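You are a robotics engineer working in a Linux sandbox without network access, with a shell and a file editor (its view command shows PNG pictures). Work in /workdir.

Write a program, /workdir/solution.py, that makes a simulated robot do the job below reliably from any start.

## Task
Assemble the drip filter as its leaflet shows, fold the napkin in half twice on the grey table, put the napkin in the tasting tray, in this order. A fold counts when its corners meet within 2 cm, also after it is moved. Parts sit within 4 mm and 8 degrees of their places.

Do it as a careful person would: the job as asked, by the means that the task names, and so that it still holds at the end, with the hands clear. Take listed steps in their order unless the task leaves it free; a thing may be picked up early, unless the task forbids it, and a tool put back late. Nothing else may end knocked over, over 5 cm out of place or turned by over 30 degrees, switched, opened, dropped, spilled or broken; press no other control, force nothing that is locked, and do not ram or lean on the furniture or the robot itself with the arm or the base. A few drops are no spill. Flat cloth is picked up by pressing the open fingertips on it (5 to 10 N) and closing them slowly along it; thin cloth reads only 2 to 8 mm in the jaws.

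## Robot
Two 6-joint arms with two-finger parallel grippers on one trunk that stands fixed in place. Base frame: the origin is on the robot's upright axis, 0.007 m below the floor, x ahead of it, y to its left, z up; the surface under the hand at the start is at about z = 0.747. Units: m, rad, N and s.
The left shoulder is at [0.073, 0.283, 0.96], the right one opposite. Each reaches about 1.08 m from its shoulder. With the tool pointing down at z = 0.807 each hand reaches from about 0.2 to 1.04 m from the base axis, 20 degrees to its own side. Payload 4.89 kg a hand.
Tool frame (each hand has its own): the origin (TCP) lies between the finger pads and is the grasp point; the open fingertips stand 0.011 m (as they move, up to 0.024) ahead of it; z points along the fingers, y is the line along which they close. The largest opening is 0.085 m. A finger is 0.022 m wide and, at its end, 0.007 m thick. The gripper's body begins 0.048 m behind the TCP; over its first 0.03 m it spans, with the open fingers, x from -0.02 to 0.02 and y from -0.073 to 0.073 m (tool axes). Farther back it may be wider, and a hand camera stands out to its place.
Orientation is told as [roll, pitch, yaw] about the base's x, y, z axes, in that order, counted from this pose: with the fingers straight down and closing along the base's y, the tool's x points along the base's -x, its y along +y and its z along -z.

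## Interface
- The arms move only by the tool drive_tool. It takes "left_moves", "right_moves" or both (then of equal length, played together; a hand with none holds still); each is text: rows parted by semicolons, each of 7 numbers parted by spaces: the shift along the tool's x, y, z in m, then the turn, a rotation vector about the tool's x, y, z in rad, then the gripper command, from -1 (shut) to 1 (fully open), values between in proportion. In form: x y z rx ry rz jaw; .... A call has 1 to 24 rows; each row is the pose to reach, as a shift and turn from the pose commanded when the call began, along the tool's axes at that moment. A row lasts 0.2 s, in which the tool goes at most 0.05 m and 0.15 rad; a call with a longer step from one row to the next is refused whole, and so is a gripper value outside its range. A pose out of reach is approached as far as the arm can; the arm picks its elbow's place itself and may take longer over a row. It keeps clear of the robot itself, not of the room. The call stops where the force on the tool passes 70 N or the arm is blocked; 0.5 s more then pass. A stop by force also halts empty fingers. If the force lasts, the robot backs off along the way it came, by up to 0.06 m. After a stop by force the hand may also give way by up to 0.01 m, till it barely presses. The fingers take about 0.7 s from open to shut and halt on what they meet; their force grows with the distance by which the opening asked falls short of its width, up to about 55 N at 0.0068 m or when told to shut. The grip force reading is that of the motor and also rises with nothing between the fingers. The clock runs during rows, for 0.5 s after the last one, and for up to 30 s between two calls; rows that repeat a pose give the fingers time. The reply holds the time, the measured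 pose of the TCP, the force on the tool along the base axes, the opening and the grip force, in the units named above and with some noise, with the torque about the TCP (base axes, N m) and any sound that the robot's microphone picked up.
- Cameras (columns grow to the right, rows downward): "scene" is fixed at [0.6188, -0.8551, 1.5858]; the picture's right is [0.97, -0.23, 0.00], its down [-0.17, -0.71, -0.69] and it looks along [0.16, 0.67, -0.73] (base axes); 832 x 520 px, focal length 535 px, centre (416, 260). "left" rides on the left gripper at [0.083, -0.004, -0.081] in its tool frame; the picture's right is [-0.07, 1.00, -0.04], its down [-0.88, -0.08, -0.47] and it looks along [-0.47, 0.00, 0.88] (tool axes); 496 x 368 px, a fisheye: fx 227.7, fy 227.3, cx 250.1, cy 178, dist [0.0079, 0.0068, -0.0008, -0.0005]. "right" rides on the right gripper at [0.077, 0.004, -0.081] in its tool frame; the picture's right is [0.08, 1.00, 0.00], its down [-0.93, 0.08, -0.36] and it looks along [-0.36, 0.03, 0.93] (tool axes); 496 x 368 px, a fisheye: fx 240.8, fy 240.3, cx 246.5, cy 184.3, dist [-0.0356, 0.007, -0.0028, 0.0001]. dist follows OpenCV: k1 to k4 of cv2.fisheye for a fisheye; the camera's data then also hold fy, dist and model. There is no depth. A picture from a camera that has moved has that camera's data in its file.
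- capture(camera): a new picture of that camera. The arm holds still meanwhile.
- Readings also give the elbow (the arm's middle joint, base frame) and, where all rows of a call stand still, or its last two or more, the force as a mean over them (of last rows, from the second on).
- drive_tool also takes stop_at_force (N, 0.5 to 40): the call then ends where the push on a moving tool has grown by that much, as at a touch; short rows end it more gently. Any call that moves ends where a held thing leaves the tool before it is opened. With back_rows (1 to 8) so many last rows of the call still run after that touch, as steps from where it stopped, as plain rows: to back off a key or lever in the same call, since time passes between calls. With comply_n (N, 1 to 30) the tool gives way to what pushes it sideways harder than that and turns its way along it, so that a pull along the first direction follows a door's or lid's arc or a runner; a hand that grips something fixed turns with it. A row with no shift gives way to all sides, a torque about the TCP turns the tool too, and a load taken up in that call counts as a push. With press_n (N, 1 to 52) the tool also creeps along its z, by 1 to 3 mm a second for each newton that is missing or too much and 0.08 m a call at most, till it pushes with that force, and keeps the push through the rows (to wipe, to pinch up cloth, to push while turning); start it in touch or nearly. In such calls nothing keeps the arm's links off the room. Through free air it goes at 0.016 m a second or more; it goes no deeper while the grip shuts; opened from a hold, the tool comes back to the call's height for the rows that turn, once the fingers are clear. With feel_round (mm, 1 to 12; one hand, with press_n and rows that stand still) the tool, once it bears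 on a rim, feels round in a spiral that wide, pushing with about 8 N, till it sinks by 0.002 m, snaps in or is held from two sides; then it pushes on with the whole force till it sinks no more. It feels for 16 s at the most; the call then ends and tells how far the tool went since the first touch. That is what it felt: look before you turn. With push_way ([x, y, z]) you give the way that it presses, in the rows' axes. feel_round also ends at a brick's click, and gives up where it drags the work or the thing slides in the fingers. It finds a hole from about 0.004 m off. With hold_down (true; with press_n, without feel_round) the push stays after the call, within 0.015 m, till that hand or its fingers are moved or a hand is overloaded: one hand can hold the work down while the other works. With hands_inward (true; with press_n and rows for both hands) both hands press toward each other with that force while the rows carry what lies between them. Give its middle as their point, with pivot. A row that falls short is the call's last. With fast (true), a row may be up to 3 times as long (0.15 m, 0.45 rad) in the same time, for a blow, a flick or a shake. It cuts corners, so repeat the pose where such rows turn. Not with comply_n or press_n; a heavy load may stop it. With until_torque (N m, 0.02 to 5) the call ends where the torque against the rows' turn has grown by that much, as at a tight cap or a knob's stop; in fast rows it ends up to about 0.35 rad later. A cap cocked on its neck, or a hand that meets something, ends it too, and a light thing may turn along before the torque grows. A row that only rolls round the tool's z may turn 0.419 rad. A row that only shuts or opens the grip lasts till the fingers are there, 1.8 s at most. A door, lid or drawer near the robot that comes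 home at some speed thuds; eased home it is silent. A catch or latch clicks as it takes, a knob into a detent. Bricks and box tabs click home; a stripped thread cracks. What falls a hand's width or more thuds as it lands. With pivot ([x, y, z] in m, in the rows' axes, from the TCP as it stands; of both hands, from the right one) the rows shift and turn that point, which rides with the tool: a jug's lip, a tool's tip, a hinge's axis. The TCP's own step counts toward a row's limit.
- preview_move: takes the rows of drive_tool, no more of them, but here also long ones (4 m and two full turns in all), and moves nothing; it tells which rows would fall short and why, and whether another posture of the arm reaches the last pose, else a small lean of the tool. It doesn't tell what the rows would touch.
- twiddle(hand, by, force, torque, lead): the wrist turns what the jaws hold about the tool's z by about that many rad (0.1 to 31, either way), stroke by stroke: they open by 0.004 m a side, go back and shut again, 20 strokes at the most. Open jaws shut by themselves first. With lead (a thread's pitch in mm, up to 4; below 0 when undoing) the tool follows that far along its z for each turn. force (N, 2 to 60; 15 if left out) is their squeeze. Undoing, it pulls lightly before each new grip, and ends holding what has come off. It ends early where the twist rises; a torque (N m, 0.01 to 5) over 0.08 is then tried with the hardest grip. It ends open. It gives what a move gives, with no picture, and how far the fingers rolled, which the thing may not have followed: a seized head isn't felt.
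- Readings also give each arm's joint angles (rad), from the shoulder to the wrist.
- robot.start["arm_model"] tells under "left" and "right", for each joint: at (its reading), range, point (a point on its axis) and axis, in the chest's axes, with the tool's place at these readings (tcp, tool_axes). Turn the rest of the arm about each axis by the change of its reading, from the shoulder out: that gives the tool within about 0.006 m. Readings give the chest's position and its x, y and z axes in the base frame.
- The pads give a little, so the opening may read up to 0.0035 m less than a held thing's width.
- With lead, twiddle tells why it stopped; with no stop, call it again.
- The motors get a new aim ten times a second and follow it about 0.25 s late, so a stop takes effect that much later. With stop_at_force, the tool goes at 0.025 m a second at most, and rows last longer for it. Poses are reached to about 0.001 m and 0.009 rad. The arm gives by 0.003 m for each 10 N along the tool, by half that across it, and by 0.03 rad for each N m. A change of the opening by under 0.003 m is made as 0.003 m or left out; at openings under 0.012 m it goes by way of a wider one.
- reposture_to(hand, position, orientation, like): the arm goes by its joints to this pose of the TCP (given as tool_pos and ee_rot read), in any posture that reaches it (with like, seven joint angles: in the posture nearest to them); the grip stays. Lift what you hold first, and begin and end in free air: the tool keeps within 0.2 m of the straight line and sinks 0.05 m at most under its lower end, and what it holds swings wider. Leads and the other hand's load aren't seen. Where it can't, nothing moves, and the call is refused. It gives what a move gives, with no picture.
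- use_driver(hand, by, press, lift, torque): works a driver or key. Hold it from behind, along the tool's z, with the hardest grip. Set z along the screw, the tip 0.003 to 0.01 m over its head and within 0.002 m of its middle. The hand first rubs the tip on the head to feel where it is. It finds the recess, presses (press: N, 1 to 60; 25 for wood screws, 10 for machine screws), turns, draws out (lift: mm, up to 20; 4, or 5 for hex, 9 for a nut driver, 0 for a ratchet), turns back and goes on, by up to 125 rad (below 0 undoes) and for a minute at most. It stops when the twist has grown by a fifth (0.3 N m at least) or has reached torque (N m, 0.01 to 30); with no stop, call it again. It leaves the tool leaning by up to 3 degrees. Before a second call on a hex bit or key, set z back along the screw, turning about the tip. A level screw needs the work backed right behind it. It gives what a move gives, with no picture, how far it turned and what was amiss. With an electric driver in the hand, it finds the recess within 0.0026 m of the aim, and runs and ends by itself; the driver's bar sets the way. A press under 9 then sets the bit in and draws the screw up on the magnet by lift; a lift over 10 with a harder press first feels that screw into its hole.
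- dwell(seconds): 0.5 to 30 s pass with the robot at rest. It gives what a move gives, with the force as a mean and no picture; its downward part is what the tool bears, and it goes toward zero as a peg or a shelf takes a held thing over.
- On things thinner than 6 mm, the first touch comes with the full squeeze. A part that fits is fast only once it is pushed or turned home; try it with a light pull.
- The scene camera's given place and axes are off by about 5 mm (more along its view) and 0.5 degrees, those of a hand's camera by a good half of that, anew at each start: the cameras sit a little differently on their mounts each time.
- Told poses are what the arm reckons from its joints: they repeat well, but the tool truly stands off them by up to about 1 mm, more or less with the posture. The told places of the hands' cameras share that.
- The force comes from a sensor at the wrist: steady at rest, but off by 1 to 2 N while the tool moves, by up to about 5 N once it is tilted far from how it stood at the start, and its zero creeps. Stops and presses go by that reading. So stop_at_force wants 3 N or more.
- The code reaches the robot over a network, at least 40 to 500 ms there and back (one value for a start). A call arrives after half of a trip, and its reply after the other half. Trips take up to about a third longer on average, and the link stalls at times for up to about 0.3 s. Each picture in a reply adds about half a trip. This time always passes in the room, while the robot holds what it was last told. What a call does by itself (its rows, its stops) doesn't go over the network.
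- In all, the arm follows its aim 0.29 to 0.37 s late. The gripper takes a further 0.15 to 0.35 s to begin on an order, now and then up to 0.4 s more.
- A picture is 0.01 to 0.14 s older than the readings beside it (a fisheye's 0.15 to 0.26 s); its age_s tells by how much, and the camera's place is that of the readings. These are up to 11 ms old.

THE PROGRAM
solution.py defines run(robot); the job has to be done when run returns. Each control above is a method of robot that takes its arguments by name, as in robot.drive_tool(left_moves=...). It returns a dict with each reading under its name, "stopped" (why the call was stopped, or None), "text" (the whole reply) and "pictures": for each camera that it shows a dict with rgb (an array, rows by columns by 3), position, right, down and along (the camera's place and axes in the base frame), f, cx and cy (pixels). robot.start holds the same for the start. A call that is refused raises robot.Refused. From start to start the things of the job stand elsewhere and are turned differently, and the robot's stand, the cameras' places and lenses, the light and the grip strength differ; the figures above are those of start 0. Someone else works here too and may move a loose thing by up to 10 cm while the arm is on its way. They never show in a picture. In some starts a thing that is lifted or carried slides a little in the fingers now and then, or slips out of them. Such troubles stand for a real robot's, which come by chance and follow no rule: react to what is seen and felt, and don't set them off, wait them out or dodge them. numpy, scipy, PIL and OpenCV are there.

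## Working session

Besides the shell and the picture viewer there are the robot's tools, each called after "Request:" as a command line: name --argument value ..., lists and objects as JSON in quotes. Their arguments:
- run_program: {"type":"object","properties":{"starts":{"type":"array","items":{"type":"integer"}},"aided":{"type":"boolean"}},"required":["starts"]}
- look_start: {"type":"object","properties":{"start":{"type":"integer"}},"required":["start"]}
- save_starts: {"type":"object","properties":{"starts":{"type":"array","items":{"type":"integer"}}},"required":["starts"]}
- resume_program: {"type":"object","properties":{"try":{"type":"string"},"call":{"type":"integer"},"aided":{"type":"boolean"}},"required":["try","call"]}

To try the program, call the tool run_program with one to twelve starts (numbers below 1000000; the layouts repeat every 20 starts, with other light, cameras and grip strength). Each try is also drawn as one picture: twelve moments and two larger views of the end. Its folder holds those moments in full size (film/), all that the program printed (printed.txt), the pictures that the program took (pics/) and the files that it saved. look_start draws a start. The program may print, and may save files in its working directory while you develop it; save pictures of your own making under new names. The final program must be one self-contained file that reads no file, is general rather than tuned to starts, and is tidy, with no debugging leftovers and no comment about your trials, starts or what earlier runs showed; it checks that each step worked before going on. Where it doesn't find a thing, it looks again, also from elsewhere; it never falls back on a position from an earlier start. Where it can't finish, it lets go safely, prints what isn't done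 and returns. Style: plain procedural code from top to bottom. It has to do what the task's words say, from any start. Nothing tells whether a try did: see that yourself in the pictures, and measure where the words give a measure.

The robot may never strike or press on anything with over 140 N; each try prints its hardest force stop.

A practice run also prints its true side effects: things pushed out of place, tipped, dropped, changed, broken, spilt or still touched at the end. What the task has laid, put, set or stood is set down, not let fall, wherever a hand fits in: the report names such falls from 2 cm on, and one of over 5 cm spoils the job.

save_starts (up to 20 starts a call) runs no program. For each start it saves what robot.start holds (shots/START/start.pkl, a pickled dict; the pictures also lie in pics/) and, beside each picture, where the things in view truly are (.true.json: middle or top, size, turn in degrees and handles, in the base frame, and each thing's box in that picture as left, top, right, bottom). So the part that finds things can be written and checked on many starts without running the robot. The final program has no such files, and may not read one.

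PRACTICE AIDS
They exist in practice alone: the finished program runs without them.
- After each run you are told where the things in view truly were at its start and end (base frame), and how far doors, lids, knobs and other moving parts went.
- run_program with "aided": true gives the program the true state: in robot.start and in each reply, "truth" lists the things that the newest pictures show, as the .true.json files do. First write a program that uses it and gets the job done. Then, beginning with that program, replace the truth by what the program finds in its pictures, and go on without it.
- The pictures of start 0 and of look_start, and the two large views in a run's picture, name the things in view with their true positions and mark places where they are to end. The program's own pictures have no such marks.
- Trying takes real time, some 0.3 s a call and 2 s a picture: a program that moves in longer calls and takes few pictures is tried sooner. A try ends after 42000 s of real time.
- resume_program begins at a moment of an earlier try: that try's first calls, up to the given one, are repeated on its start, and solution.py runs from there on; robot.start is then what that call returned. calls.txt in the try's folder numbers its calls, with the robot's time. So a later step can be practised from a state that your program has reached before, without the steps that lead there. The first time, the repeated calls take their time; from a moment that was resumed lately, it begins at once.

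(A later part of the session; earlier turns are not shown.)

```bash
cd /workdir && cat src/30_assembly.py src/50_main.py
```

```text
# ---------------------------------------------------------------- looking over the table

def view_from(hand, xy, height, yaw, lean=0.0):
    """A picture from as near to this pose as the hand gets."""
    axes = attitude(yaw, lean)
    place = pull_into_reach(hand, at(xy, height), axes)
    while place[2] < 0.3 and room_left(arm_balls(hand, place, axes, WIDE_OPEN)) < 0.015:
        place = pull_into_reach(hand, place + (-0.005, 0, 0.015), axes)
    spin = arm_shape(hand, place, axes)[2]
    park(other(hand))
    fly(hand, place, axes @ Rotation.from_euler("z", spin - np.clip(spin, -2.9, 2.9)).as_matrix(), WIDE_OPEN)
    return look(hand)


def feel_front():
    """Set the frame exactly on the table's front edge by touching it with both hands."""
    touches = []
    for hand, y in zip(HANDS, (-0.2, -0.5)):
        fly(hand, tips_at(np.array([-0.024, y, -0.012]), attitude(0)), attitude(0), 0.0)
        need(move(hand, tool_pose(hand)[0] + (0.028, 0, 0), stop_at_force=3.5, step=0.003), "the table's edge wasn't felt")
        touches.append(at(fingertips(hand) + (0.011, 0, 0), 0))
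        travel({hand: [(touches[-1] + (-0.025, 0, z), None, None) for z in (0.012, 0.12)]})
    print("front", touches)
    line = touches[0] - touches[1]
    world["origin"] = world["origin"] + world["axes"] @ (touches[0] - line * touches[0][1] / line[1])
    world["axes"] = turned(world["axes"], bearing(line) - np.pi / 2)


def find_table():
    """Find the table's edges by sight and its height by touch."""
    for ahead in (0.68, 0.75, 0.6):
        travel({hand: [(to_table((ahead, y, 1.1)), world["axes"].T @ attitude(0, -0.15), WIDE_OPEN)]
                for hand, y in zip(HANDS, (0.22, -0.38))})
        pictures = [look(hand) for hand in HANDS]
        if fit_table(pictures):
            break
    else:
        need(False, "the grey table isn't to be seen")
    grid = level_grid((0.0, -0.7), (0.25, -0.42), 0.002)
    view, seen = tint_view(pictures[1], grid)
    bare = seen & (abs(blur(view, 1.5) @ (1, 0, -1)) < 0.12) & (abs(blur(view, 1.5) - blur(view, 8))[..., 0] < 0.08)
    room = cv2.distanceTransform(np.pad(np.uint8(bare), 1), cv2.DIST_L2, 3)[1:-1, 1:-1]
    xy = grid.reshape(-1, 3)[room.argmax()]
    move("right", at(xy, 0.055), attitude(0), 0.0)
    need(feel_down("right", at(xy, -0.005)) > 0, "the table top wasn't felt")
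    world["origin"] = world["origin"] + UP * (tool_pose("right")[0][2] - tips_ahead(0) + 0.0005)
    move("right", at(xy, 0.12))
    fit_table(pictures)
    feel_front()
    return pictures


def survey_views():
    return [view_from(*view) for view in (
        ("right", (0.27, -0.5), 0.17, 0.0), ("right", (0.31, -0.3), 0.17, 1.5), ("right", (0.27, -0.26), 0.17, 2.9, -0.3),
        ("left", (0.19, -0.34), 0.17, 0.0), ("left", (0.19, -0.12), 0.17, 0.0), ("left", (0.31, -0.18), 0.17, -1.5),
        ("left", (0.2, -0.2), 0.17, -2.7))]


def look_for_tray():
    need(any(find_tray(view_from("right", *view)) for view in (
        ((0.22, -0.8), 0.27, 0.0), ((0.2, -0.74), 0.3, 1.5), ((0.2, -0.8), 0.3, -1.5))), "the tray isn't to be seen")


def note_part(name, foot):
    world["feet"][name] = foot
    world["things"][name] = (foot[:2], PARTS[name]["radius"] * world["scale"], foot[2] + PARTS[name]["height"] * world["scale"])


def survey():
    """Find the table and everything on it."""
    overview = find_table()
    look_for_tray()
    pictures = survey_views()
    find_leaflet(overview + pictures)
    find_heap(overview + pictures)
    world["scale"] = kit_scale(pictures)
    feet, _ = find_parts(pictures, list(PARTS))
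    for name, foot in calibrate(pictures, feet).items():
        note_part(name, foot)


def search_again():
    """Look over the table again for every part that has nothing stacked on it."""
    if len(world["stacked"]) == 1:
        world["stacked"] = []
    names = [name for name in PARTS if name not in world["stacked"]]
    for _ in range(2):
        pictures = survey_views()
        feet, scores = find_parts(pictures, names)
        missing = [name for name in names if scores[name] < (0.06 if name == "glass" else 0.22)]
        if not missing:
            break
    need(not missing, "not to be seen standing on the table: " + ", ".join(missing))
    for name in names:
        note_part(name, refine(pictures, name, feet[name]))


# ---------------------------------------------------------------- handling the filter's parts

BUILDER = "left"

# How each part is held, at the kit's nominal size: the width between the pads, how far the grip
# lies beside the part's axis (where a rim is pinched), the heights of the gripped face's top and
# of the fingertips, and the play that the fingers have on each side when they come and go.
GRIPS = {
    "coaster": [dict(width=0.012, aside=0.037, top=0.012, tips=0.006, play=0.006)],
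    "glass": [dict(width=0.064, aside=0.0, top=0.078, tips=0.046, play=0.008)],
    "plate": [dict(width=0.080, aside=0.0, top=0.0165, tips=0.003, play=0.008),
              dict(width=0.0045, aside=0.0377, top=0.0165, tips=0.012, play=0.005)],
    "cup": [dict(width=0.055, aside=0.0, top=0.050, tips=0.020, play=0.008)],
    "press": [dict(width=0.0135, aside=0.0, top=0.040, tips=0.030, play=0.006)],
    "lid": [dict(width=0.018, aside=0.0, top=0.028, tips=0.014, play=0.008)],
}


def grip_offset(grip, axes):
    """From the part's foot to the TCP of a hand that holds it with these axes."""
    sine, cosine, depth = abs(axes[2, 0]) + 1e-6, -axes[2, 2], grip["top"] - grip["tips"]
    if grip["aside"]:
        forward = 0.011 * cosine - (min(depth / sine, 0.022) * cosine - depth * sine / cosine) / 2
    else:
        forward = (depth - 0.011 * sine) / 2 * sine / cosine + 0.004 * sine
    return (at(forward * unit(axes[:2, 2]), grip["tips"] + 0.011 * sine)
            + axes @ (0, grip["aside"], -tips_ahead(grip["width"])))


def best_yaw(hand, name, foot, grip):
    """The merit of the roomiest way for this hand to hold the part there with this grip, and the tool's axes."""
    outward, best = bearing(foot - shoulder(hand)), (-np.inf, None)
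    for turn in np.arange(-3, 3.1, 0.2):
        axes = attitude(outward + turn, grip["lean"])
        place = foot + grip_offset(grip, axes)
        if reaches(hand, place, axes) and reaches(hand, place + 0.025 * UP, axes):
            room = room_left(arm_balls(hand, place, axes, grip["free"]), [name] + world["stacked"] * bool(foot[2]))
            merit = 40 * min(room, 0.012) + 100 * min(room, 0.002) - 2 * abs(grip["lean"]) - 0.02 * abs(turn)
            best = max(best, (merit, axes), key=first)
    return best


def best_grip(hand, name, most_lean):
    """The merit of the most upright and roomy grip by which this hand can take the part, and that grip."""
    fitting = [grip for grip in GRIPS[name] if grip["width"] * world["scale"] < WIDE_OPEN - 0.003]
    sized = {key: value * world["scale"] for key, value in fitting[world["missed"].count(name) % len(fitting)].items()}
    sized.update(hand=hand, free=min(sized["width"] + 2 * sized["play"], WIDE_OPEN))
    best = (-np.inf, None)
    for lean in sorted(np.arange(-most_lean, most_lean + 0.01, 0.08), key=abs):
        for aside in {sized["aside"], -sized["aside"]} if best[0] < 0.6 - 2 * abs(lean) else ():
            grip = dict(sized, lean=lean, aside=aside)
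            merit, grip["axes"] = best_yaw(hand, name, world["feet"][name], grip)
            best = max(best, (merit, grip), key=first)
    return best


def sight(hand, name):
    """Look for the part near where it is thought to stand, and note its place. Tells whether it is there."""
    foot, score = spot(look(hand), name, world["feet"][name], 0.015)
    print(name, "seen %.1f %.2f" % (1000 * length(foot - world["feet"][name]), score))
    if score < (0.2 if name == "glass" else 0.35):
        return False
    note_part(name, foot)
    return True


def holds(grip):
    return finger_gap(grip["hand"]) > max(grip["width"] - 0.0038, 0.0008)


def clear_above(name, grip):
    """How far the hand rises from its grip till the fingertips are well above the part."""
    return UP * (PARTS[name]["height"] * world["scale"] - grip["tips"] + 0.025)


def let_go(name, grip):
    """Open the fingers, in the cup only by a little, and rise clear of the part."""
    hand = grip["hand"]
    place, axes = tool_pose(hand)
    move(hand, place + UP * (0.004 if name == "press" and place[2] > 0.1 else 0.001))
    work_fingers(hand, grip["width"] + 0.003 if name == "press" else grip["free"])
    risen = place + clear_above(name, grip)
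    travel({hand: [(risen - 0.015 * UP, None, None), (pull_into_reach(hand, risen, axes), None, None)]}, step=0.015)
    move(hand, gap=max(grip["free"], 0.06))


def take(name, grip):
    """Grip the part that the hand hovers over. Tells the way from its foot to the TCP, or None if that failed."""
    hand, foot = grip["hand"], world["feet"][name]
    place = foot + grip_offset(grip, grip["axes"])
    move(hand, gap=grip["free"])
    move(hand, place + clear_above(name, grip) - 0.018 * UP, grip["axes"])
    if grip["aside"]:
        high = feel_down(hand, place)
        move(hand, tool_pose(hand)[0] + 0.0008 * UP)
    else:
        high = feel_down(hand, place + 0.005 * UP) + 0.005
    if high < 0.003:
        work_fingers(hand, grip["width"])
        move(hand, gap=max(grip["width"] - 0.0065, 0))
        if holds(grip):
            place, axes = tool_pose(hand)
            if grip["aside"]:
                return place - spot(look(hand), name, foot, 0.008)[0]
            return place - foot - axes[:, 1] * ((place - foot) @ axes[:, 1])
    world["missed"].append(name)
    let_go(name, grip)
    return None


def seat(name, grip, offset, target, axes):
    """Lower the held part onto the target; where it stops on a rim, try places round about."""
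    hand, tries = grip["hand"], []
    shifts = [radius * heading(bearing(axes[:, 0]) + turn * np.pi / 3) for radius in (0.0014, 0.0028) for turn in (0, 3, 1, 4, 2, 5)]
    for shift in [(0, 0)] + shifts + [None]:
        back_to_best = shift is None or (len(tries) > 1 and np.ptp([high for high, _ in tries]) > 0.002)
        place = min(tries, key=first)[1] if back_to_best else target + offset + at(shift, 0)
        if tries:
            move(hand, tool_pose(hand)[0] + 0.008 * UP)
        move(hand, at(place, tool_pose(hand)[0][2]), axes)
        if not holds(grip):
            return
        tries.append((feel_down(hand, place), place))
        print("%s %.1f" % ("HIGH" if target[2] else "put", 1000 * tries[-1][0]))
        if back_to_best or tries[-1][0] < 0.0018 or not target[2] or not holds(grip):
            return


def bring(name, grip, target):
    """Take the part and stand it on the target. Tells whether its place is known afterward."""
    hand, axes = grip["hand"], grip["axes"]
    park(other(hand))
    hover = world["feet"][name] + grip_offset(dict(grip, aside=0), axes) + clear_above(name, grip)
    fly(hand, pull_into_reach(hand, hover, axes), axes, max(grip["free"], 0.06))
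    if not sight(hand, name):
        return False
    offset = take(name, grip)
    if offset is None:
        return sight(hand, name)
    del world["things"][name]
    load = np.c_[(PARTS[name]["radius"] * world["scale"] * ROUND[::9] - offset) @ axes, np.full(8, 0.004)]
    axes = best_yaw(hand, name, target, grip)[1]
    offset = axes @ grip["axes"].T @ offset
    move(hand, tool_pose(hand)[0] + (0.055 if name == "press" and world["feet"][name][2] else 0.012) * UP, step=0.008)
    if holds(grip):
        glide(hand, target + offset + UP * (0.07 if name == "press" and target[2] else 0.02), axes, load=load)
    stack_stands = True
    if holds(grip) and target[2]:
        picture = look(hand)
        stack_stands = any(spot(picture, below, world["feet"][below], 0.004)[1] > 0.2 for below in world["stacked"])
    if holds(grip) and not stack_stands:
        target = world["feet"][name]
        axes, offset = grip["axes"], grip["axes"] @ axes.T @ offset
        glide(hand, target + offset + 0.02 * UP, axes, load=load)
    if holds(grip):
        seat(name, grip, offset, target, axes)
    foot = tool_pose(hand)[0] - tool_pose(hand)[1] @ axes.T @ offset
    note_part(name, at(foot, target[2] * (length((foot - target)[:2]) < 0.03)))
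    let_go(name, grip)
    if name == "press" and world["feet"][name][2]:
        axes = attitude(bearing(foot - shoulder(hand)) - 2.4)
        fly(hand, at(foot, PARTS["lid"]["foot"] + 0.06) - 0.07 * axes[:, 0], axes)
    return stack_stands and sight(hand, name)


def free_spot(name, hands, site):
    """A clear place on the table that these hands reach upright, near to where the part stands."""
    best = (-np.inf, None)
    for foot in level_grid((0.06, -0.56), (0.34, -0.06), 0.02).reshape(-1, 3):
        if all(reaches(hand, at(foot, 0.13), attitude(0)) for hand in hands):
            room = min(room_left(np.array([[*foot, 0.0]]), [name]), length(foot[:2] - site) - 0.06)
            best = max(best, (min(room, 0.075) - 0.03 * length(foot - world["feet"][name]), foot), key=first)
    need(best[0] > PARTS[name]["radius"], "there is no room to put the %s down" % name)
    return best[1]


def choose_site():
    """A place for the stack at the table's left side, which leaves the arms room for the napkin."""
    options = []
    for foot in level_grid((0.12, -0.075), (0.3, -0.06), 0.01).reshape(-1, 3):
        disc = np.c_[foot + 0.046 * ROUND[::6], np.zeros(12)]
        if reaches(BUILDER, foot + (0.005, 0, 0.21), attitude(0)) and room_left(disc, PARTS) > 0.02:
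            crowd = sum(length(foot - world["feet"][name]) < limit for name in list(PARTS)[1:] for limit in (0.1, 0.12))
            options.append((foot[0] - 0.05 * crowd, foot[:2]))
    need(options, "there is no free place for the filter")
    return max(options, key=first)[1]


def put_aside(name, site):
    """Stand the part where the building hand can take it upright. Tells whether its place is known afterward."""
    merit, grip = max((best_grip(hand, name, 0.8) for hand in HANDS),
                      key=lambda option: option[0] + 0.15 * bool(option[1] and option[1]["hand"] == BUILDER))
    need(merit > -3, "the %s is out of reach" % name)
    return bring(name, grip, free_spot(name, {grip["hand"], BUILDER}, site))


def stack(name, site):
    """Put the part onto the stack; if it is far off or badly seated, or another is in its way, that is first put aside."""
    target = at(site, PARTS[name]["foot"] * world["scale"])
    for _ in range(10):
        if length(world["feet"][name] - target) < (0.008 if name == "coaster" else 0.003):
            world["stacked"].append(name)
            return
        in_the_way = [n for n in list(PARTS)[1:] if name == "coaster" and length(world["feet"][n] - target) < 0.06 + PARTS[n]["radius"]]
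        merit, grip = best_grip(BUILDER, name, 0 if name == "press" else 0.16)
        if in_the_way or merit < -0.5 or world["feet"][name][2]:
            known = put_aside((in_the_way + [name])[0], site)
        else:
            known = bring(name, grip, target)
        if not known:
            search_again()
            if name != "coaster" and not world["stacked"]:
                return
    need(False, "the %s won't go into its place" % name)


def assemble():
    """Stack the parts in the leaflet's order, each centred on the one that bears it."""
    site = choose_site()
    print(site)
    for _ in range(20):
        name = list(PARTS)[len(world["stacked"])]
        stack(name, site)
        if len(world["stacked"]) == len(PARTS):
            return
        if name in world["stacked"]:
            site = site + (world["feet"][name][:2] - site) * {"glass": 0.5, "press": 0}.get(name, 1)
    need(False, "the glass won't go into its place")
# ---------------------------------------------------------------- the job

def withdraw(hand):
    """Set down whatever the hand still holds, let go and draw the hand back."""
    if finger_gap(hand) > world["jaws"][hand] + 0.0008 and world["jaws"][hand] < 0.08:
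        move(hand, tips_at(at(fingertips(hand), 0.003), tool_pose(hand)[1], finger_gap(hand)), stop_at_force=4)
        work_fingers(hand, min(finger_gap(hand) + 0.015, WIDE_OPEN))
        move(hand, tool_pose(hand)[0] + 0.06 * UP, step=0.02)
    park(hand)


def attempt(step, *arguments):
    """Run a step. Tells whether it went through, and prints why if it didn't."""
    try:
        step(*arguments)
    except (RuntimeError, world["robot"].Refused) as complaint:
        print("Giving up:", complaint)
        return False
    return True


def run(robot):
    start = robot.start
    world.clear()
    world.update(robot=robot, reply=start, origin=np.array([0, 0, 0.745]), axes=np.eye(3), scale=1.0,
                 jaws={hand: start[hand + "_finger_gap"] for hand in HANDS},
                 shoulders={hand: np.add(start["arm_model"][hand]["point"][0], start["chest position"]) for hand in HANDS},
                 mounts={hand: np.zeros(6) for hand in HANDS}, things={}, feet={}, stacked=[], missed=[], pinched=[],
                 leaflet=(np.array([0.42, 0.0]), np.array([1.0, 0.0])), tray=(np.zeros(2), 0.0, 0.0))
    if not (attempt(survey) and attempt(assemble)):
        print("Not done: the filter isn't assembled, and the napkin is neither folded nor in the tray.")
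    elif not attempt(serve_napkin):
        print("Not done: the napkin doesn't lie folded in the tray.")
    for hand in HANDS:
        attempt(withdraw, hand)
```

```bash
cd /workdir && cat src/40_napkin.py src/45_open.py
```

```text
# ---------------------------------------------------------------- seeing the napkin

def napkin_view(picture, low=(-0.02, -0.94), high=(0.5, -0.05), step=0.0015):
    """The napkin on a level grid: where it lies, how bright its stripes are there, and what is in view."""
    grid = level_grid(low, high, step, 0.007)
    view, seen = tint_view(picture, grid)
    seen &= grid[..., 0] > 0
    red = blur(view @ (1, -1, 0), 0.8)
    on_wood = tray_margin(grid[..., :2]) > -0.02
    core = seen & (red > np.where(on_wood, 0.47, 0.36))
    core = largest_patch(morph(morph(core, cv2.MORPH_CLOSE, int(0.014 / step) | 1), cv2.MORPH_OPEN, 5))
    level = np.median(red[core]) if core.any() else 1.0
    body = seen & (red > np.where(on_wood, 0.73, 0.5) * level) & morph(core, cv2.MORPH_DILATE, int(0.012 / step) | 1)
    cloth = largest_patch(morph(body, cv2.MORPH_CLOSE, int(0.024 / step) | 1))
    green = np.where(cloth, view[..., 1], np.median(view[..., 1][core]) if core.any() else 0)
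    stripes = cv2.morphologyEx(blur(green, 0.8), cv2.MORPH_TOPHAT, np.ones((int(0.02 / step),) * 2))
    seen[[0, -1]] = seen[:, [0, -1]] = False
    return dict(grid=grid, step=step, cloth=cloth, area=cloth.sum() * step ** 2, seen=seen,
                stripes=stripes * np.clip(1 - red / level, 0, 1))


def read_off(sheet, layer, points):
    """A layer of a napkin view at these points of the table."""
    return sample(np.float32(sheet[layer]), ((points - sheet["grid"][0, 0, :2]) / sheet["step"])[..., ::-1])


def outline(sheet):
    """The napkin's outline as points 1 mm apart."""
    rim = max(cv2.findContours(np.uint8(sheet["cloth"]), cv2.RETR_EXTERNAL, cv2.CHAIN_APPROX_NONE)[0], key=len)[:, 0]
    points = gaussian_filter1d(sheet["grid"][rim[:, 1], rim[:, 0], :2], 1.0, 0, mode="wrap")
    run = np.r_[0, np.cumsum(length(np.diff(points, axis=0)))]
    return np.stack([np.interp(np.arange(0, run[-1], 0.001), run, points[:, k]) for k in (0, 1)], 1)


def find_corners(sheet):
    """The outline's corners in turn: tip, the two sides' directions, and how much each looks like one of the napkin's own.

    Those are square, and a stripe runs beside one of their sides, a sixth of the napkin's length away.
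    """
    points, corners = outline(sheet), []
    sharpness = (unit(np.roll(points, 25, 0) - points) * unit(np.roll(points, -25, 0) - points)).sum(1)
    for i in np.flatnonzero((sharpness > -0.75) & (sharpness == maximum_filter1d(sharpness, 41, mode="wrap"))):
        sides = [points[(i + way * np.arange(6, 42)) % len(points)] for way in (-1, 1)]
        ways = np.array([unit(side[18:].mean(0) - side[:18].mean(0)) for side in sides])
        if np.linalg.det(ways) > -0.2 or read_off(sheet, "seen", points[i] + 0.008 * ROUND[::6, :2]).min() < 1:
            continue
        tip = sides[0].mean(0) + ways[0] * np.linalg.solve(ways.T, sides[1].mean(0) - sides[0].mean(0))[0]
        tip = tip if length(tip - points[i]) < 0.008 else points[i]
        marks = []
        for across, along in (ways, ways[::-1]):
            patch = tip + np.arange(0.01, 0.09, 0.001)[:, None, None] * across + np.arange(0.006, 0.045, 0.003)[:, None] * along
            stripes = np.minimum(read_off(sheet, "stripes", patch) / 0.25, 1)
            marks.append(stripes[34:52].max(0).mean() - stripes[:27].max(0).mean() - 0.5 * stripes[60:].max(0).mean())
        square = np.exp(-(ways[0] @ ways[1] / 0.4) ** 2)
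        corners.append(dict(tip=tip, ways=ways, run=0.001 * i, own=square * (0.3 + 0.7 * max(*marks, 0)), stripe=np.argmax(marks)))
    return corners


def square_corner(sheet, outward, reach=0.09):
    """The right angle that best fits the outline where it sticks out farthest this way, and how well it does."""
    points = outline(sheet)
    clear = read_off(sheet, "seen", points[:, None] + 0.004 * ROUND[::9, :2]).min(1)
    points = points[clear == clear.max()]
    tip = points[np.argmax(points @ heading(outward))]
    points = points[length(points - tip) < reach]

    def misfit(values):
        return ((points - values[:2]) @ heading(values[2] + np.pi * np.array([0.75, -0.75])).T).min(1)

    fit = least_squares(misfit, (*tip, outward), loss="soft_l1", f_scale=0.001, x_scale=(1, 1, 20))
    return dict(tip=fit.x[:2], ways=heading(fit.x[2] + np.pi * np.array([0.75, -0.75])), own=np.mean(abs(fit.fun) < 0.005))


def side_length(sheet, edge):
    """The square napkin's side: three times the spacing of its stripes, which run along or across this edge."""
    matches, near = 0, abs((sheet["grid"][..., :2] - edge[0]) @ heading(bearing(edge[1] - edge[0]) + np.pi / 2)) < 0.19
    for way in heading(bearing(edge[1] - edge[0]) + np.array([0, np.pi / 2])):
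        profile = np.histogram(sheet["grid"][..., :2] @ way, 2000, (-1, 1), weights=sheet["stripes"] * near)[0]
        profile = gaussian_filter1d(profile, 3) - gaussian_filter1d(profile, 20)
        matches += np.array([profile[lag:] @ profile[:-lag] for lag in range(85, 130)])
    print("side %.3f" % (0.003 * (85 + matches.argmax())))
    return 0.003 * (85 + matches.argmax())


def near_edge(left_sheet, right_sheet, reach=0.09):
    """The ends of the napkin's near edge, each from its own view, its length, and whether it is straight and square."""
    if min(left_sheet["area"], right_sheet["area"]) < 0.004:
        return None, 0.0, False
    left, right = square_corner(left_sheet, 0.75 * np.pi, reach), square_corner(right_sheet, -0.75 * np.pi, reach)
    line = right["tip"] - left["tip"]
    straight = min(left["ways"][0] @ unit(line), -right["ways"][1] @ unit(line))
    bulge = max(np.max((outline(sheet) - left["tip"]) @ heading(bearing(line) - np.pi / 2)) for sheet in (left_sheet, right_sheet))
    print("edge %.3f straight %.3f own %.2f %.2f" % (length(line), straight, left["own"], right["own"]), left["tip"], right["tip"], "bulge %.3f" % bulge)
    return np.array([left["tip"], right["tip"]]), length(line), straight > 0.975 and bulge < 0.025 and min(left["own"], right["own"]) > 0.7


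def rectangle(sheet, width, depth):
    """The napkin's corners if it is a rectangle of about this size; the first two end its near or left short side."""
    angle = np.radians(cv2.minAreaRect(np.float32(outline(sheet)))[2])
    for turn in sorted(wrap(angle + np.pi / 2 * np.arange(4)), key=lambda turn: abs(turn + 0.5))[:2]:
        corners = np.array([square_corner(sheet, turn + way * np.pi)["tip"] for way in (0.75, -0.75, -0.25, 0.25)])
        sides = length(corners - np.roll(corners, -1, 0))
        print("sides", sides, "of %.3f %.3f area %.2f" % (width, depth, sheet["area"] / (width * depth)))
        if abs(sides - (width, depth, width, depth)).max() < 0.025 and 0.92 < sheet["area"] / (width * depth) < 1.2:
            return corners
    return None

# ---------------------------------------------------------------- opening the napkin out

PINCH = 0.034  # how wide the fingers start when they pinch up cloth
LANE = -0.41  # the y along which the napkin is laid out


def has_cloth(hand):
    return world["jaws"][hand] == 0 and finger_gap(hand) > 0.0006


def pressing(x, y, yaw, gap):
    """The pose in which the upright fingers bear on the napkin there."""
    return tips_at(np.array([x, y, 0.002]), attitude(yaw), gap), attitude(yaw), gap


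def can_press(hand, touch):
    place, axes, gap = pressing(*touch)
    return reaches(hand, place + 0.03 * UP, axes) and room_left(arm_balls(hand, place, axes, gap)) > 0.004


def slide(starts, ends):
    """Press the fingers lightly on the napkin and slide it along from one touch of each hand (x, y, yaw, gap) to another."""
    for hand, touch in starts.items():
        place, axes, gap = pressing(*touch)
        fly(hand, place + 0.025 * UP, axes, gap)
        feel_down(hand, place)
    count = max(length(np.subtract(ends[hand], starts[hand]) / (0.007, 0.007, 0.05, 0.005)) for hand in starts)
    rows = {}
    for hand in starts:
        poses = [pressing(*touch) for touch in np.linspace(starts[hand], ends[hand], min(24, 3 + int(count)))]
        rows[hand] = [(place + UP * (tool_pose(hand)[0] - poses[0][0]), axes, gap) for place, axes, gap in poses]
    send_rows(rows, press_n=3.5)
    travel({hand: [(tool_pose(hand)[0] + 0.05 * UP, None, None)] for hand in starts})


def see_napkin():
    """A view of the whole napkin from above; if an edge of it hangs over the table's front, it is slid in first."""
    for view in [((0.16, -0.45), 0.36, 0.0)] * 2 + [((0.2, -0.4), 0.36, 1.5), ((0.16, -0.45), 0.36, 0.0)]:
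        sheet = napkin_view(view_from("right", *view))
        points = sheet["grid"][sheet["cloth"]]
        brink = points[points[:, 0] < 0.004]
        if len(brink) * sheet["step"] ** 2 > 0.0004 and points[:, 0].max() < 0.34:
            print("slide in")
            depth = min(0.1, points[:, 0].max() / 2)
            slide(*(dict(right=(x, np.median(brink[:, 1]), 0, WIDE_OPEN)) for x in (depth, depth + 0.05)))
        elif sheet["area"] > 0.009:
            break
    need(sheet["area"] > 0.004, "the napkin isn't to be seen")
    return sheet


def pinch_place(sheet, tip, axes):
    """The place nearest to a corner's tip where both open fingertips bear on cloth."""
    places = level_grid(tip - 0.07, tip + 0.07, 0.0015)[..., :2].reshape(-1, 2)
    across = unit(axes[:2, 1])
    soles = np.array([side * (PINCH / 2 + 0.008) * across + end * 0.011 * across[::-1] * (1, -1) for side in (1, -1) for end in (1, -1)])
    points = places[:, None] + soles
    off_cloth = (1 - read_off(sheet, "cloth", points)) * read_off(sheet, "seen", points) + (points[..., 0] < 0.003)
    return places[np.argmin(length(places - tip) + (off_cloth > 0.5).sum(1))]


def over_pinch(hand, xy, axes):
    """The pose from which the hand comes down for a pinch."""
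    return pull_into_reach(hand, tips_at(at(xy, 0.09), axes), axes), axes, PINCH


def pinch_options(hand, sheet, corner, toward):
    """The best ways to pinch up a corner with the jaws about across this direction: cost, place and axes."""
    yaw = bearing(max(corner["ways"], key=lambda way: way @ toward)) if corner["own"] > 0.5 else bearing(toward)
    options = []
    for turn in np.arange(-1.6, 1.7, 0.2):
        xy = pinch_place(sheet, corner["tip"], attitude(yaw + turn))
        for lean in np.arange(-0.8, 0.9, 0.1):
            axes = attitude(yaw + turn, lean)
            if all(reaches(hand, tips_at(at(xy, z), axes), axes) for z in (0, 0.07)):
                if room_left(arm_balls(hand, tips_at(at(xy, 0.003), axes), axes, PINCH)) > 0.004:
                    options.append((lean ** 2 + 0.3 * abs(lean) + 0.5 * abs(turn), xy, axes))
    return sorted(options, key=first)[:40]


def pinch_balls(hand, xy, axes):
    """The arm's balls while it pinches there, and all that it sweeps through on its way from where it parks."""
    start, end = parked(hand), over_pinch(hand, xy, axes)
    way = [between(hand, start, end, share) for share in np.linspace(0.4, 1, 7)]
    poses = [(tips_at(at(xy, z), axes), axes, PINCH) for z in (0.02, 0.0, 0.06)]
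    poses += [(pull_into_reach(hand, at(place, 0.125), frame), frame, gap) for place, frame, gap in way]
    balls = [arm_balls(hand, *pose) for pose in poses]
    return balls[0], np.vstack(balls)


def plan_pair(sheet, left, right):
    """The cost of pinching up these corners with the left and right hand, and each hand's corner and axes, in the order to go."""
    corners, options = dict(left=left, right=right), {}
    for hand, corner in corners.items():
        options[hand] = [(cost, hand, axes, *pinch_balls(hand, xy, axes))
                         for cost, xy, axes in pinch_options(hand, sheet, corner, corners[other(hand)]["tip"] - corner["tip"])]
    for pair in sorted(product(options["right"], options["left"]), key=lambda pair: sum(map(first, pair))):
        for (cost, hand, axes, still, _), (next_cost, next_hand, next_axes, _, swept) in permutations(pair):
            if room_between(still, swept) > 0.015:
                return cost + next_cost, {hand: (corners[hand], axes), next_hand: (corners[next_hand], next_axes)}
    return np.inf, None


def pinch(hand, xy, axes):
    """Pinch up the cloth there and lift it a little; if it stays down, try wider and harder. Tells whether it is held."""
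    for gap, force in ((PINCH, 8.5), (PINCH + 0.006, 10)):
        move(hand, tips_at(at(xy, 0.03), axes, gap), axes, gap)
        move(hand, tips_at(at(xy, 0.012), axes, gap))
        feel_down(hand, tips_at(at(xy, 0.001), axes, gap))
        place, now = tool_pose(hand)
        send_rows({hand: [(place, now, g) for g in np.linspace(gap, 0, 8)]}, press_n=force, push_way=list(-now[2]))
        move(hand, tips_at(at(xy, 0.02), axes), gap=0.0, step=0.005)
        print(hand, "pinch", xy, "%.1f" % (1000 * finger_gap(hand)))
        if has_cloth(hand):
            return True
    return False


def pinch_corner(hand, sheet, corner, axes):
    """Pinch up a corner after a closer look, since the cloth may have shifted. Tells whether it is held."""
    world["pinched"].append(corner["tip"])
    xy = pinch_place(sheet, corner["tip"], axes)
    if not glide(hand, *over_pinch(hand, xy, axes)):
        print("held up")
        return False
    close = napkin_view(look(hand), xy - 0.13, xy + 0.13, 0.001)
    points = close["grid"][close["cloth"] & (length(close["grid"][..., :2] - corner["tip"]) < 0.06)][:, :2]
    if len(points) < 300:
        return False
    tip = points[np.argmin(points @ corner["ways"].sum(0))]
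    print("closer", 1000 * (tip - corner["tip"]))
    return length(tip - corner["tip"]) < 0.055 and pinch(hand, pinch_place(close, tip, axes), axes)


def cloth_pose(hand, point, upright):
    """The pose with the shut fingertips at this point, tilted outward as far as the arm's reach asks."""
    hinge = at(heading(bearing(point - shoulder(hand)) - np.pi / 2), 0)
    for tilt in np.arange(0, 0.85, 0.04):
        axes = Rotation.from_rotvec(tilt * hinge).as_matrix() @ upright
        if arm_shape(hand, tips_at(point, axes), axes)[1] > 0.015:
            break
    return pull_into_reach(hand, tips_at(point, axes), axes), axes, None


def edge_poses(hold, middle, turn=0.0):
    """The hands' poses with the held edge's middle there and turned by so much from along the table's front.

    The hold tells, for each hand, how far to the left of that middle it grips and its axes.
    """
    return {hand: cloth_pose(hand, middle + turned((0, aside, 0), turn), turned(axes, turn)) for hand, (aside, axes) in hold.items()}


def carry_edge(hold, stages, **options):
    """Take the edge through stages of (middle, turn) if any hand has it. Tells whether all hands still hold it."""
    poses = [edge_poses(hold, *stage) for stage in stages]
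    if any(map(has_cloth, hold)):
        travel({hand: [pose[hand] for pose in poses] for hand in hold}, **options)
    return all(map(has_cloth, hold))


def drop_cloth(hands):
    """Lower what these hands hold to the table, open them and rise."""
    travel({hand: [(tool_pose(hand)[0] - UP * max(fingertips(hand)[2] - 0.015, 0) * has_cloth(hand), None, None)] for hand in hands})
    travel({hand: [(None, None, 0.015), (None, None, 0.03)] for hand in hands})
    travel({hand: [(pull_into_reach(hand, tool_pose(hand)[0] + 0.09 * UP, tool_pose(hand)[1]), None, None)] for hand in hands}, step=0.02)


def lift_corners():
    """Lift the two pinched corners over the table's front and draw them taut. Tells the hold and its width."""
    left, right = map(fingertips, HANDS)
    middle, width, turn = (left + right) / 2, length(left - right), wrap(bearing(right - left) + np.pi / 2)
    twist = {hand: np.clip(wrap(bearing(SIDE[hand] * tool_pose(hand)[1][:, 1]) - turn), -1.2, 1.2) for hand in HANDS}

    def hold(apart):
        return {hand: (SIDE[hand] * apart / 2 - max(apart / 2 - 0.135, 0),
                       attitude(-SIDE[hand] * np.pi / 2, 0.3 * (apart < 0.21)) @ turned(np.eye(3), -twist[hand])) for hand in HANDS}

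    goal, ways = np.array([0.05, LANE, 0.33]), {hand: [] for hand in HANDS}
    for (share, z), hand in product(((0, 0.12), (0.25, 0.2), (0.5, 0.26), (0.75, 0.3), (1, 0.33)), HANDS):
        axes = between(hand, (*tool_pose(hand), 0), (*edge_poses(hold(width), goal)[hand][:2], 0), share)[1]
        point = at(middle + share * (goal - middle), z) + turned((0, SIDE[hand] * width / 2, 0), turn * (1 - share))
        ways[hand].append(cloth_pose(hand, point, axes))
    travel(ways, step=0.035)
    if carry_edge(hold(width - 0.012), [(goal,)]):
        carry_edge(hold(0.4), [(goal,)], stop_at_force=3, step=0.012)
        print("stretch %.3f -> %.3f" % (width, length(fingertips("left") - fingertips("right"))))
        width = min(length(fingertips("left") - fingertips("right")) - 0.015, 0.355)
    return hold(width), width


def drape(hold, hanging):
    """Draw the hanging cloth over the table's front edge, which smooths it, till its lower end lies on the top."""
    far = next((x for x in np.arange(min(hanging, 0.36), 0.15, -0.01) if all(
        pose[1][:, 2] @ hold[hand][1][:, 2] > 0.85 and room_left(arm_balls(hand, *pose[:2], 0.03)) > 0.01
        for z in (0.03, 0.15) for hand, pose in edge_poses(hold, (x, LANE, z)).items())), 0.15)
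    end = (far, LANE, min(0.035 + (hanging - far) / 0.55, 0.25))
    carry_edge(hold, [((x, LANE, z),) for x, z in ((-0.05, 0.33), (-0.05, 0.12), (0.04, 0.05))])
    return carry_edge(hold, [((far - 0.04, LANE, 0.035),), (end,)], step=0.028)


def drag_across(hand):
    """Draw the cloth by one corner over the table's front edge and on across the top, so that its other corners trail."""
    park(other(hand))
    start, end = LANE - 0.16 * SIDE[hand], LANE + 0.2 * SIDE[hand]
    far = next((x for x in np.arange(0.28, 0.15, -0.01) if can_press(hand, (x + 0.02, end, 0, PINCH))), 0.15)
    hold = {hand: (0.0, attitude(0))}
    move(hand, *cloth_pose(hand, at(fingertips(hand), max(fingertips(hand)[2], 0.2)), tool_pose(hand)[1]))
    carry_edge(hold, [((x, start, z),) for x, z in ((0.06, 0.4), (-0.05, 0.4), (-0.05, 0.14), (0.04, 0.05))])
    carry_edge(hold, [((far - 0.09, start, 0.035),), ((far, end, 0.035),)], step=0.028)


def worth(corner):
    """How likely a corner of the outline is one of the napkin's own (sharp ones mostly are), less for each pinch there so far."""
    tries = sum(length(tip - corner["tip"]) < 0.025 for tip in world["pinched"][-6:])
    return np.clip(max(corner["own"], 2 * corner["ways"][0] @ corner["ways"][1]), 0.22, 0.85) * 0.6 ** tries


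def pair_worth(a, b, round_trip):
    """How likely two corners of the outline lie on one edge of the napkin, and best at its ends."""
    chord, arc = length(a["tip"] - b["tip"]), round_trip / 2 - abs(abs(b["run"] - a["run"]) - round_trip / 2)
    if not 0.14 < chord < 0.35:
        return 0.0
    if arc < chord + 0.05:
        return worth(a) * worth(b) * (0.7 + chord / 0.3 * (arc < chord + 0.02))
    if min(a["own"], b["own"]) > 0.6:
        return worth(a) * worth(b) * (0.8 if a["stripe"] != b["stripe"] else 0.1)
    return worth(a) * worth(b) * 0.4 * (arc < 0.4)


def choose_corners(sheet, two):
    """Each hand's corner and axes: for two corners that seem to end one edge if there are such, else for the most likely one."""
    corners, round_trip = [c for c in find_corners(sheet) if c["tip"][0] > 0], 0.001 * len(outline(sheet))
    pairs = [(pair_worth(a, b, round_trip), (a, b)) for a, b in permutations(corners, 2) if two and unit(b["tip"] - a["tip"])[1] < 0.4]
    options = [(0.0, None)]
    for merit, pair in sorted(pairs, key=first)[-5:]:
        cost, plan = plan_pair(sheet, *pair)
        options.append((merit / (1 + 0.2 * cost), plan))
    for corner, hand in product(sorted(corners, key=worth)[-4:], HANDS):
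        for cost, _, axes in pinch_options(hand, sheet, corner, np.array([1, -0.5 * SIDE[hand]]))[:1]:
            options.append(((0.08 - 0.04 * SIDE[hand]) * worth(corner) / (1 + 0.2 * cost), {hand: (corner, axes)}))
    merit, plan = max(options, key=first)
    need(plan, "no corner of the napkin is in reach")
    print("area %.3f merit %.2f" % (sheet["area"], merit), *["%s %s %.2f" % (h[0], c["tip"], c["own"]) for h, (c, _) in plan.items()])
    return plan


def lay_out(sheet, two):
    """Lift the napkin by one or two corners and lay it down again, more open than it was."""
    plan = choose_corners(sheet, two)
    park(other(next(iter(plan))))
    if all(pinch_corner(hand, sheet, *plan[hand]) for hand in plan):
        hold, width = lift_corners() if len(plan) == 2 else (None, 0.0)
        holding = list(filter(has_cloth, plan))
        if len(holding) == 2:
            drape(hold, np.hypot(0.31, max(0.28 - width, 0)))
        elif holding:
            drag_across(*holding)
    drop_cloth([hand for hand in plan if world["jaws"][hand] < 0.08] or plan)
```

```bash
cd /workdir && cat src/47_fold.py; cat dev/tail.py; cat build.sh
```

```text
# ---------------------------------------------------------------- folding the napkin

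# A pinch from above gathers the cloth and lifts only its top layer. So to fold and carry the napkin,
# an edge is slid out over the table's front and gripped by its faces, one finger above the other.
GRIP_LANE = -0.36
GRIP_LINE = -0.002  # the fingertips' x in that grip
GRIP_TILT = 1.0
OVERHANGS = (0.019, 0.023, 0.026)  # by the number of folds; any more would hang straight down
SLACK = 0.98  # the hands carry an edge a little closer together than they gripped it
INSET = 0.02  # how far from its ends an edge is gripped for a fold


def tilted(axes, tilt, turn=0.0):
    """These axes tilted by so much from straight down toward the table's back, and then turned."""
    return Rotation.from_euler("yz", [-tilt, turn]).as_matrix() @ axes


def edge_hold(hand, aside, splay=0.0):
    """How a hand holds an edge this far left of its middle, with the fingers turned by the splay."""
    return aside, tilted(tilted(attitude(-SIDE[hand] * np.pi / 2), GRIP_TILT, splay), -GRIP_TILT)


def lower_finger_at(point, axes, gap):
    """The pose in which the lower finger's pad ends at this point."""
    return point - axes[:, 2] * tips_ahead(gap) + axes[:, 1] * np.sign(axes[2, 1]) * gap / 2, axes, gap


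def edge_turn(edge):
    """How far an edge, given by its left and right end, is turned from along the table's front."""
    return wrap(bearing(edge[1] - edge[0]) + np.pi / 2)


def corner_touches(edge):
    """Where the hands press on the two corners at this edge."""
    turn = edge_turn(edge)
    return {hand: (*(end + 0.054 * heading(turn - 0.73 * SIDE[hand])), turn, 0.02) for hand, end in zip(HANDS, edge)}


def slide_out_by_corners(edge, overhang):
    """Slide the limp, open napkin's edge out over the table's front, a hand on each corner. Tells its length, or None."""
    sheets = {}
    for hand, touch in reversed(corner_touches(edge).items()):
        place, axes, _ = pressing(*touch)
        fly(hand, pull_into_reach(hand, place + 0.06 * UP, axes), axes, WIDE_OPEN)
        sheets[hand] = napkin_view(look(hand), place[:2] - 0.14, place[:2] + 0.14, 0.001)
    ends, width, straight = near_edge(sheets["left"], sheets["right"], 0.07)
    if not straight or length(ends - edge).max() > 0.025:
        return None
    slide(corner_touches(ends), corner_touches(np.array([(-overhang, GRIP_LANE + side * width / 2) for side in (1, -1)])))
    return width


def slide_edge(edge, x, behind):
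    """Slide the folded napkin, pressed this far behind an edge, till that edge lies along the table's front at this x."""
    turn = edge_turn(edge)
    place, axes, _ = pressing(*(edge.mean(0) + behind * heading(turn)), 0, WIDE_OPEN)
    start = pull_into_reach("right", place, axes)
    end = (x + behind, GRIP_LANE, 0) + turned(start - place, -turn)
    slide(dict(right=(*start[:2], 0, WIDE_OPEN)), dict(right=(*end[:2], -1.06 * turn, WIDE_OPEN)))


def slide_out(edge, behind, overhang):
    """Slide the folded napkin's edge near to the table's front and, after a close look, out over it. Tells its length, or None."""
    slide_edge(edge, 0.02, behind)
    sheet = napkin_view(view_from("right", (0.07, GRIP_LANE), 0.14, 0.0), (-0.01, -0.65), (0.2, -0.1), 0.001)
    ends, width, _ = near_edge(sheet, sheet)
    if abs(width - length(edge[1] - edge[0])) > 0.025 or length(ends.mean(0) - (0.02, GRIP_LANE)) > 0.05:
        return None
    slide_edge(ends, -overhang, 0.06)
    return width


def grip_line(axes):
    """How near to the table's front the middle of the lower fingertip may come."""
    return GRIP_LINE - 0.011 * abs(tilted(axes, GRIP_TILT)[0, 0])


def grip_edge(hold, overhang):
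    """Come up under the overhanging edge, shut the fingers on it and lift. Tells whether it is held."""
    def poses(stages):
        return {hand: [lower_finger_at((grip_line(axes) + x, GRIP_LANE + aside, z), tilted(axes, GRIP_TILT), gap)
                       for x, z, gap in stages] for hand, (aside, axes) in hold.items()}

    below = -overhang - 0.007
    for hand, (pose,) in poses([(below, 0.05, 0.06)]).items():
        fly(hand, *pose)
    travel(poses([(below, below, 0.06)]), step=0.03)
    travel(poses([(0, below, 0.06), (0, 0.002, 0.05)]), step=0.008)
    travel(poses([(0, 0.003, gap) for gap in np.linspace(0.045, 0, 10)]))
    print("shut", [finger_gap(hand) for hand in hold])
    if not all(map(has_cloth, hold)):
        for hand in hold: snap("shut %.4f" % finger_gap(hand), hand, True, True)
        travel(poses([(0, 0.003, 0.015), (0, 0.003, 0.03), (below, 0.003, 0.03)]), step=0.01)
        return False
    travel({hand: [cloth_pose(hand, np.array([x, GRIP_LANE + SLACK * aside, z]), tilted(axes, tilt))
                   for x, z, tilt in ((0.01, 0.05, 0.95), (0.06, 0.19, 0.45))] for hand, (aside, axes) in hold.items()}, step=0.028)
    return True


def lay_flat(hold, hanging):
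    return carry_edge(hold, [((0.04, LANE, 0.33),)]) & drape(hold, hanging)


def trailing_edge(hold, width, hanging, leeway):
    """Drape the held napkin and tell the corners of its free end; unless that matches the held edge, lay the napkin flat again."""
    if lay_flat(hold, hanging) and carry_edge(hold, [((0.23, LANE, 0.12),), ((0.16, LANE, 0.11),)], step=0.02):
        ends, seen_width, straight = near_edge(*(napkin_view(look(hand), (-0.02, -0.68), (0.2, -0.15), 0.001) for hand in HANDS))
        if straight and max(abs(seen_width - width), 0.7 * np.ptp(ends[:, 0])) < leeway:
            return ends
        lay_flat(hold, hanging)
    return None


def lay_edge_on(ends, hold, overhang):
    """Lay the held edge onto these corners and draw the lower fingers out from under it."""
    turn = edge_turn(ends)
    travel({hand: [cloth_pose(hand, at(ends.mean(0), z) + turned((overhang + grip_line(axes) + short, aside, 0), turn), tilted(axes, tilt, turn))
                   for short, z, tilt in ((0.095, 0.1, 0.5), (0.025, 0.05, 0.9), (0.005, 0.02, 0.9), (0.005, 0.008, 0.9))]
            for hand, (aside, axes) in hold.items()}, step=0.012)
    travel({hand: [lower_finger_at(fingertips(hand) + at(-back * heading(turn), back / 10), tool_pose(hand)[1], gap)
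                   for back, gap in ((0, 0.008), (0, 0.016), (0, 0.025), (overhang + 0.015, 0.025))] for hand in hold}, step=0.01)


def fold_over(edge, folds, side, leeway):
    """Lift the napkin by an edge, lay its other end on the table and this edge onto that end. Tells whether it came to that."""
    overhang = OVERHANGS[folds]
    width = slide_out(edge, side / 2, overhang) if folds else slide_out_by_corners(edge, overhang)
    if not width:
        return False
    aside = width / 2 - INSET
    hold = dict(right=edge_hold("right", -aside), left=edge_hold("left", aside, -0.3 * (aside < 0.1)))
    slack = {hand: (SLACK * aside, axes) for hand, (aside, axes) in hold.items()}
    ends = trailing_edge(slack, width, side - overhang + 0.035, leeway) if grip_edge(hold, overhang) else None
    if ends is not None:
        lay_edge_on(ends, slack, overhang)
    drop_cloth(hold)
    return ends is not None


def put_in_tray(corners, side):
    """Carry the folded napkin by its open edge and lay it in the tray. Tells whether it lies there, still folded."""
    hand, overhang, aside = "right", OVERHANGS[2], -0.015
    look_for_tray()
    middle, yaw, size = world["tray"]
    if not slide_out(corners[:2], 0.065, overhang):
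        return False
    if grip_edge({hand: edge_hold(hand, aside)}, overhang) and has_cloth(hand):
        home = GRIP_LINE + overhang + 0.006 - length(corners[2] - corners[1]) / 2
        stages = ((size / 2 + 0.02, 0.2, 0.5), (size / 2 + 0.02, 0.15, 0.5), (0.03, 0.07, 0.75), (home + 0.005, 0.04, 0.75), (home, 0.016, 0.75))
        travel({hand: [cloth_pose(hand, at(middle, z) + turned((ahead, aside, 0), yaw), tilted(attitude(np.pi / 2), tilt, yaw))
                       for ahead, z, tilt in stages]}, step=0.02)
    place, axes = tool_pose(hand)
    move(hand, place + 0.008 * UP, gap=0.022)
    move(hand, place + 0.01 * UP - 0.07 * axes[:, 2], step=0.01)
    picture = view_from(hand, (0.22, -0.8), 0.27, 0.0)
    if not find_tray(picture):
        return False
    sheet = napkin_view(picture)
    corners = rectangle(sheet, side / 2, side / 2) if sheet["area"] > 0.004 else None
    return corners is not None and tray_margin(corners).min() > 0.004


def serve_napkin():
    """Lay the napkin open, fold it twice and put it in the tray; whenever it isn't as neat as it should be, begin anew."""
    world["things"].pop("napkin", None)
    folds = side = tries = 0
    for _ in range(32):
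        sheet = see_napkin()
        corners = rectangle(sheet, side / 2, side / folds) if folds else None
        if corners is None or tray_margin(corners).max() > 0:
            edge, side, straight = near_edge(sheet, sheet)
            flat = straight and sheet["area"] > 0.062
            tucked = flat and side < side_length(sheet, edge) - 0.02
            if flat and not tucked and tries < 5 and all(can_press(*touch) for touch in corner_touches(edge).items()):
                folds, tries = int(fold_over(edge, 0, side, 0.007 + 0.003 * tries)), tries + 1
            else:
                lay_out(sheet, two=not tucked)
                folds = tries = 0
        elif folds == 1:
            folds += fold_over(corners[:2], 1, side, 0.02)
        elif put_in_tray(corners, side):
            return
    need(False, "the napkin won't lie neatly")



# ================================================================ dev tail
import pickle as _pk, time as _time, traceback as _tb, sys as _sys, copy as _copy, builtins as _bi
DEV = dict(pics=[], truth={}, n=0, trace=[], marks={})
FULL = {'coaster': 'coaster', 'glass': 'tasting glass', 'plate': 'filter plate', 'cup': 'filter cup', 'press': 'filter press', 'lid': 'filter lid'}
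np.set_printoptions(precision=4, suppress=True, linewidth=200)

def trace(*a):
    DEV['trace'].append(' '.join(str(x) for x in a))

def print(*a):
    trace('  #', *a)
    if isinstance(a[0], str) and a[0].startswith('Giving'):
        _bi.print(*a)

def _stack(n=3):
    f, out = _sys._getframe(2), []
    while f and f.f_code.co_name != 'run':
        if f.f_code.co_name not in ('send_rows', 'travel', 'move', 'call'):
            out.append(f.f_code.co_name + (':' + f.f_locals['name'] if isinstance(f.f_locals.get('name'), str) and len(out) < 2 else ''))
        f = f.f_back
    return '<'.join(out[:n])

def _state():
    return _copy.deepcopy({k: v for k, v in world.items() if k not in ('robot', 'reply') and not k.startswith('pic')})

class _Proxy:
    def __init__(self, robot):
        self.r, self.start, self.Refused = robot, robot.start, robot.Refused
        self.take(robot.start)
    def take(self, r):
        tr = r.get('truth') or []
        for t in (tr['things'] if isinstance(tr, dict) else tr):
            DEV['truth'][t['name']] = dict(t, call=DEV['n'])
    def __getattr__(self, m):
        def call(**kw):
            r = getattr(self.r, m)(**kw)
            DEV['n'] += 1
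            self.take(r)
            if m == 'capture':
                trace(DEV['n'], 'pic', len(DEV['pics']), kw['camera'], _stack())
            else:
                hs = [h for h in HANDS if h + '_moves' in kw] or HANDS
                snd = [l for l in r['text'].split('\n') if 'sound' in l.lower() or 'heard' in l.lower() or 'felt' in l.lower() or 'first touch' in l.lower()]
                trace(DEV['n'], '%.0fs' % r['time'], _stack(), *['%s %s g%.4f F%s' % (h[0].upper(), to_table(r[h + '_tool_pos']), r[h + '_finger_gap'], r[h + '_wrist_force']) for h in hs], 'C%s' % np.round(corners() * 1000).astype(int).tolist() if 'serve_napkin0' in DEV['marks'] and 'napkin' in DEV['truth'] else '', r['stopped'] or '', *snd)
            return r
        return call

_look = look
def look(hand):
    p = _look(hand)
    DEV['pics'].append(dict(pic={k: v for k, v in p.items() if k != 'log'}, where=_stack(5), truth=dict(DEV['truth']), world=_state(), call=DEV['n']))
    return p

def mark(tag):
    DEV['marks'][tag] = (DEV['n'], _state(), dict(DEV['truth']))
    trace('MARK', tag, DEV['n'], np.round(corners() * 1000).astype(int).tolist() if 'napkin' in DEV['truth'] and DEV['truth']['napkin']['call'] > 0 else '')

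def _marked(fn):
    def wrapped(*a, **k):
        mark(fn.__name__ + str(sum(t.startswith(fn.__name__) for t in DEV['marks'])))
        return fn(*a, **k)
    return wrapped

for _n in ('assemble', 'serve_napkin', 'lay_out', 'fold_over', 'put_in_tray'):
    if _n in globals():
        globals()[_n] = _marked(globals()[_n])

_run = run
def run(robot):
    t0 = _time.process_time()
    try:
        globals().get('experiment', _run)(_Proxy(robot))
    except Exception:
        trace(_tb.format_exc())
        _bi.print(_tb.format_exc().strip().split("\n")[-1])
    mark('end')
    trace('cpu %.0f' % (_time.process_time() - t0))
    open('trace.txt', 'w').write('\n'.join(DEV['trace']) + '\n')
    _pk.dump(DEV['pics'], open('log.pkl', 'wb'))
    _pk.dump(DEV['marks'], open('marks.pkl', 'wb'))

def resume(robot, folder, mark=None, pic=None):
    world.clear()
    if mark:
        DEV['n'], state, DEV['truth'] = _pk.load(open('/workdir/runs/%s/marks.pkl' % folder, 'rb'))[mark]
    else:
        l = _pk.load(open('/workdir/runs/%s/log.pkl' % folder, 'rb'))[pic]
        DEV['n'], state, DEV['truth'] = l['call'], l['world'], l['truth']
    world.update(state, robot=robot)
    world['reply'] = robot.dwell(seconds=0.5)

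def true_foot(name):
    t = DEV['truth'][FULL[name]]
    return to_table(t['centre']) - UP * t['size'][2] / 2, t['tilt']

def corners():
    return to_table(DEV['truth']['napkin']['own_corners'])

def snap(tag, camera='scene', zoom=False, quiet=False):
    p = world['robot'].capture(camera=camera)['pictures'][camera]
    im = np.ascontiguousarray(p['rgb'][:, :, ::-1])
    if camera == 'scene':
        c = (world['origin'] + world['axes'] @ (0.15, -0.62, 0.05) - p['position']) @ np.stack([p['right'], p['down'], p['along']], 1)
        u, v = (c[:2] / c[2] * p['f'] + (p['cx'], p['cy'])).astype(int)
        im = cv2.resize(im[max(v - 120, 0):v + 120, max(u - 160, 0):u + 160], None, fx=1.55, fy=1.55, interpolation=cv2.INTER_CUBIC)
    if zoom:
        im = cv2.resize(im[120:300, 130:370], None, fx=2, fy=2, interpolation=cv2.INTER_CUBIC)
    cv2.putText(im, '%d %s' % (DEV['n'], tag), (5, 15), 0, .5, (0, 255, 255))
    DEV['snaps'] = DEV.get('snaps', 0) + 1
    cv2.imwrite('snap%02d.png' % DEV['snaps'], im)
    if 'napkin' in DEV['truth'] and not quiet:
        print(tag, DEV['n'], np.round(corners() * 1000).astype(int).tolist(), DEV['truth']['napkin']['lies_open'], 'top %.0f' % (1000 * (DEV['truth']['napkin']['top_z'] - world['origin'][2])))
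#!/bin/bash
# ./build.sh [dev [experiment.py]]
cd /workdir
cat src/*.py > solution.py
[ -n "$1" ] && cat dev/tail.py >> solution.py
[ -n "$2" ] && cat $2 >> solution.py
python3 -m py_compile solution.py
```

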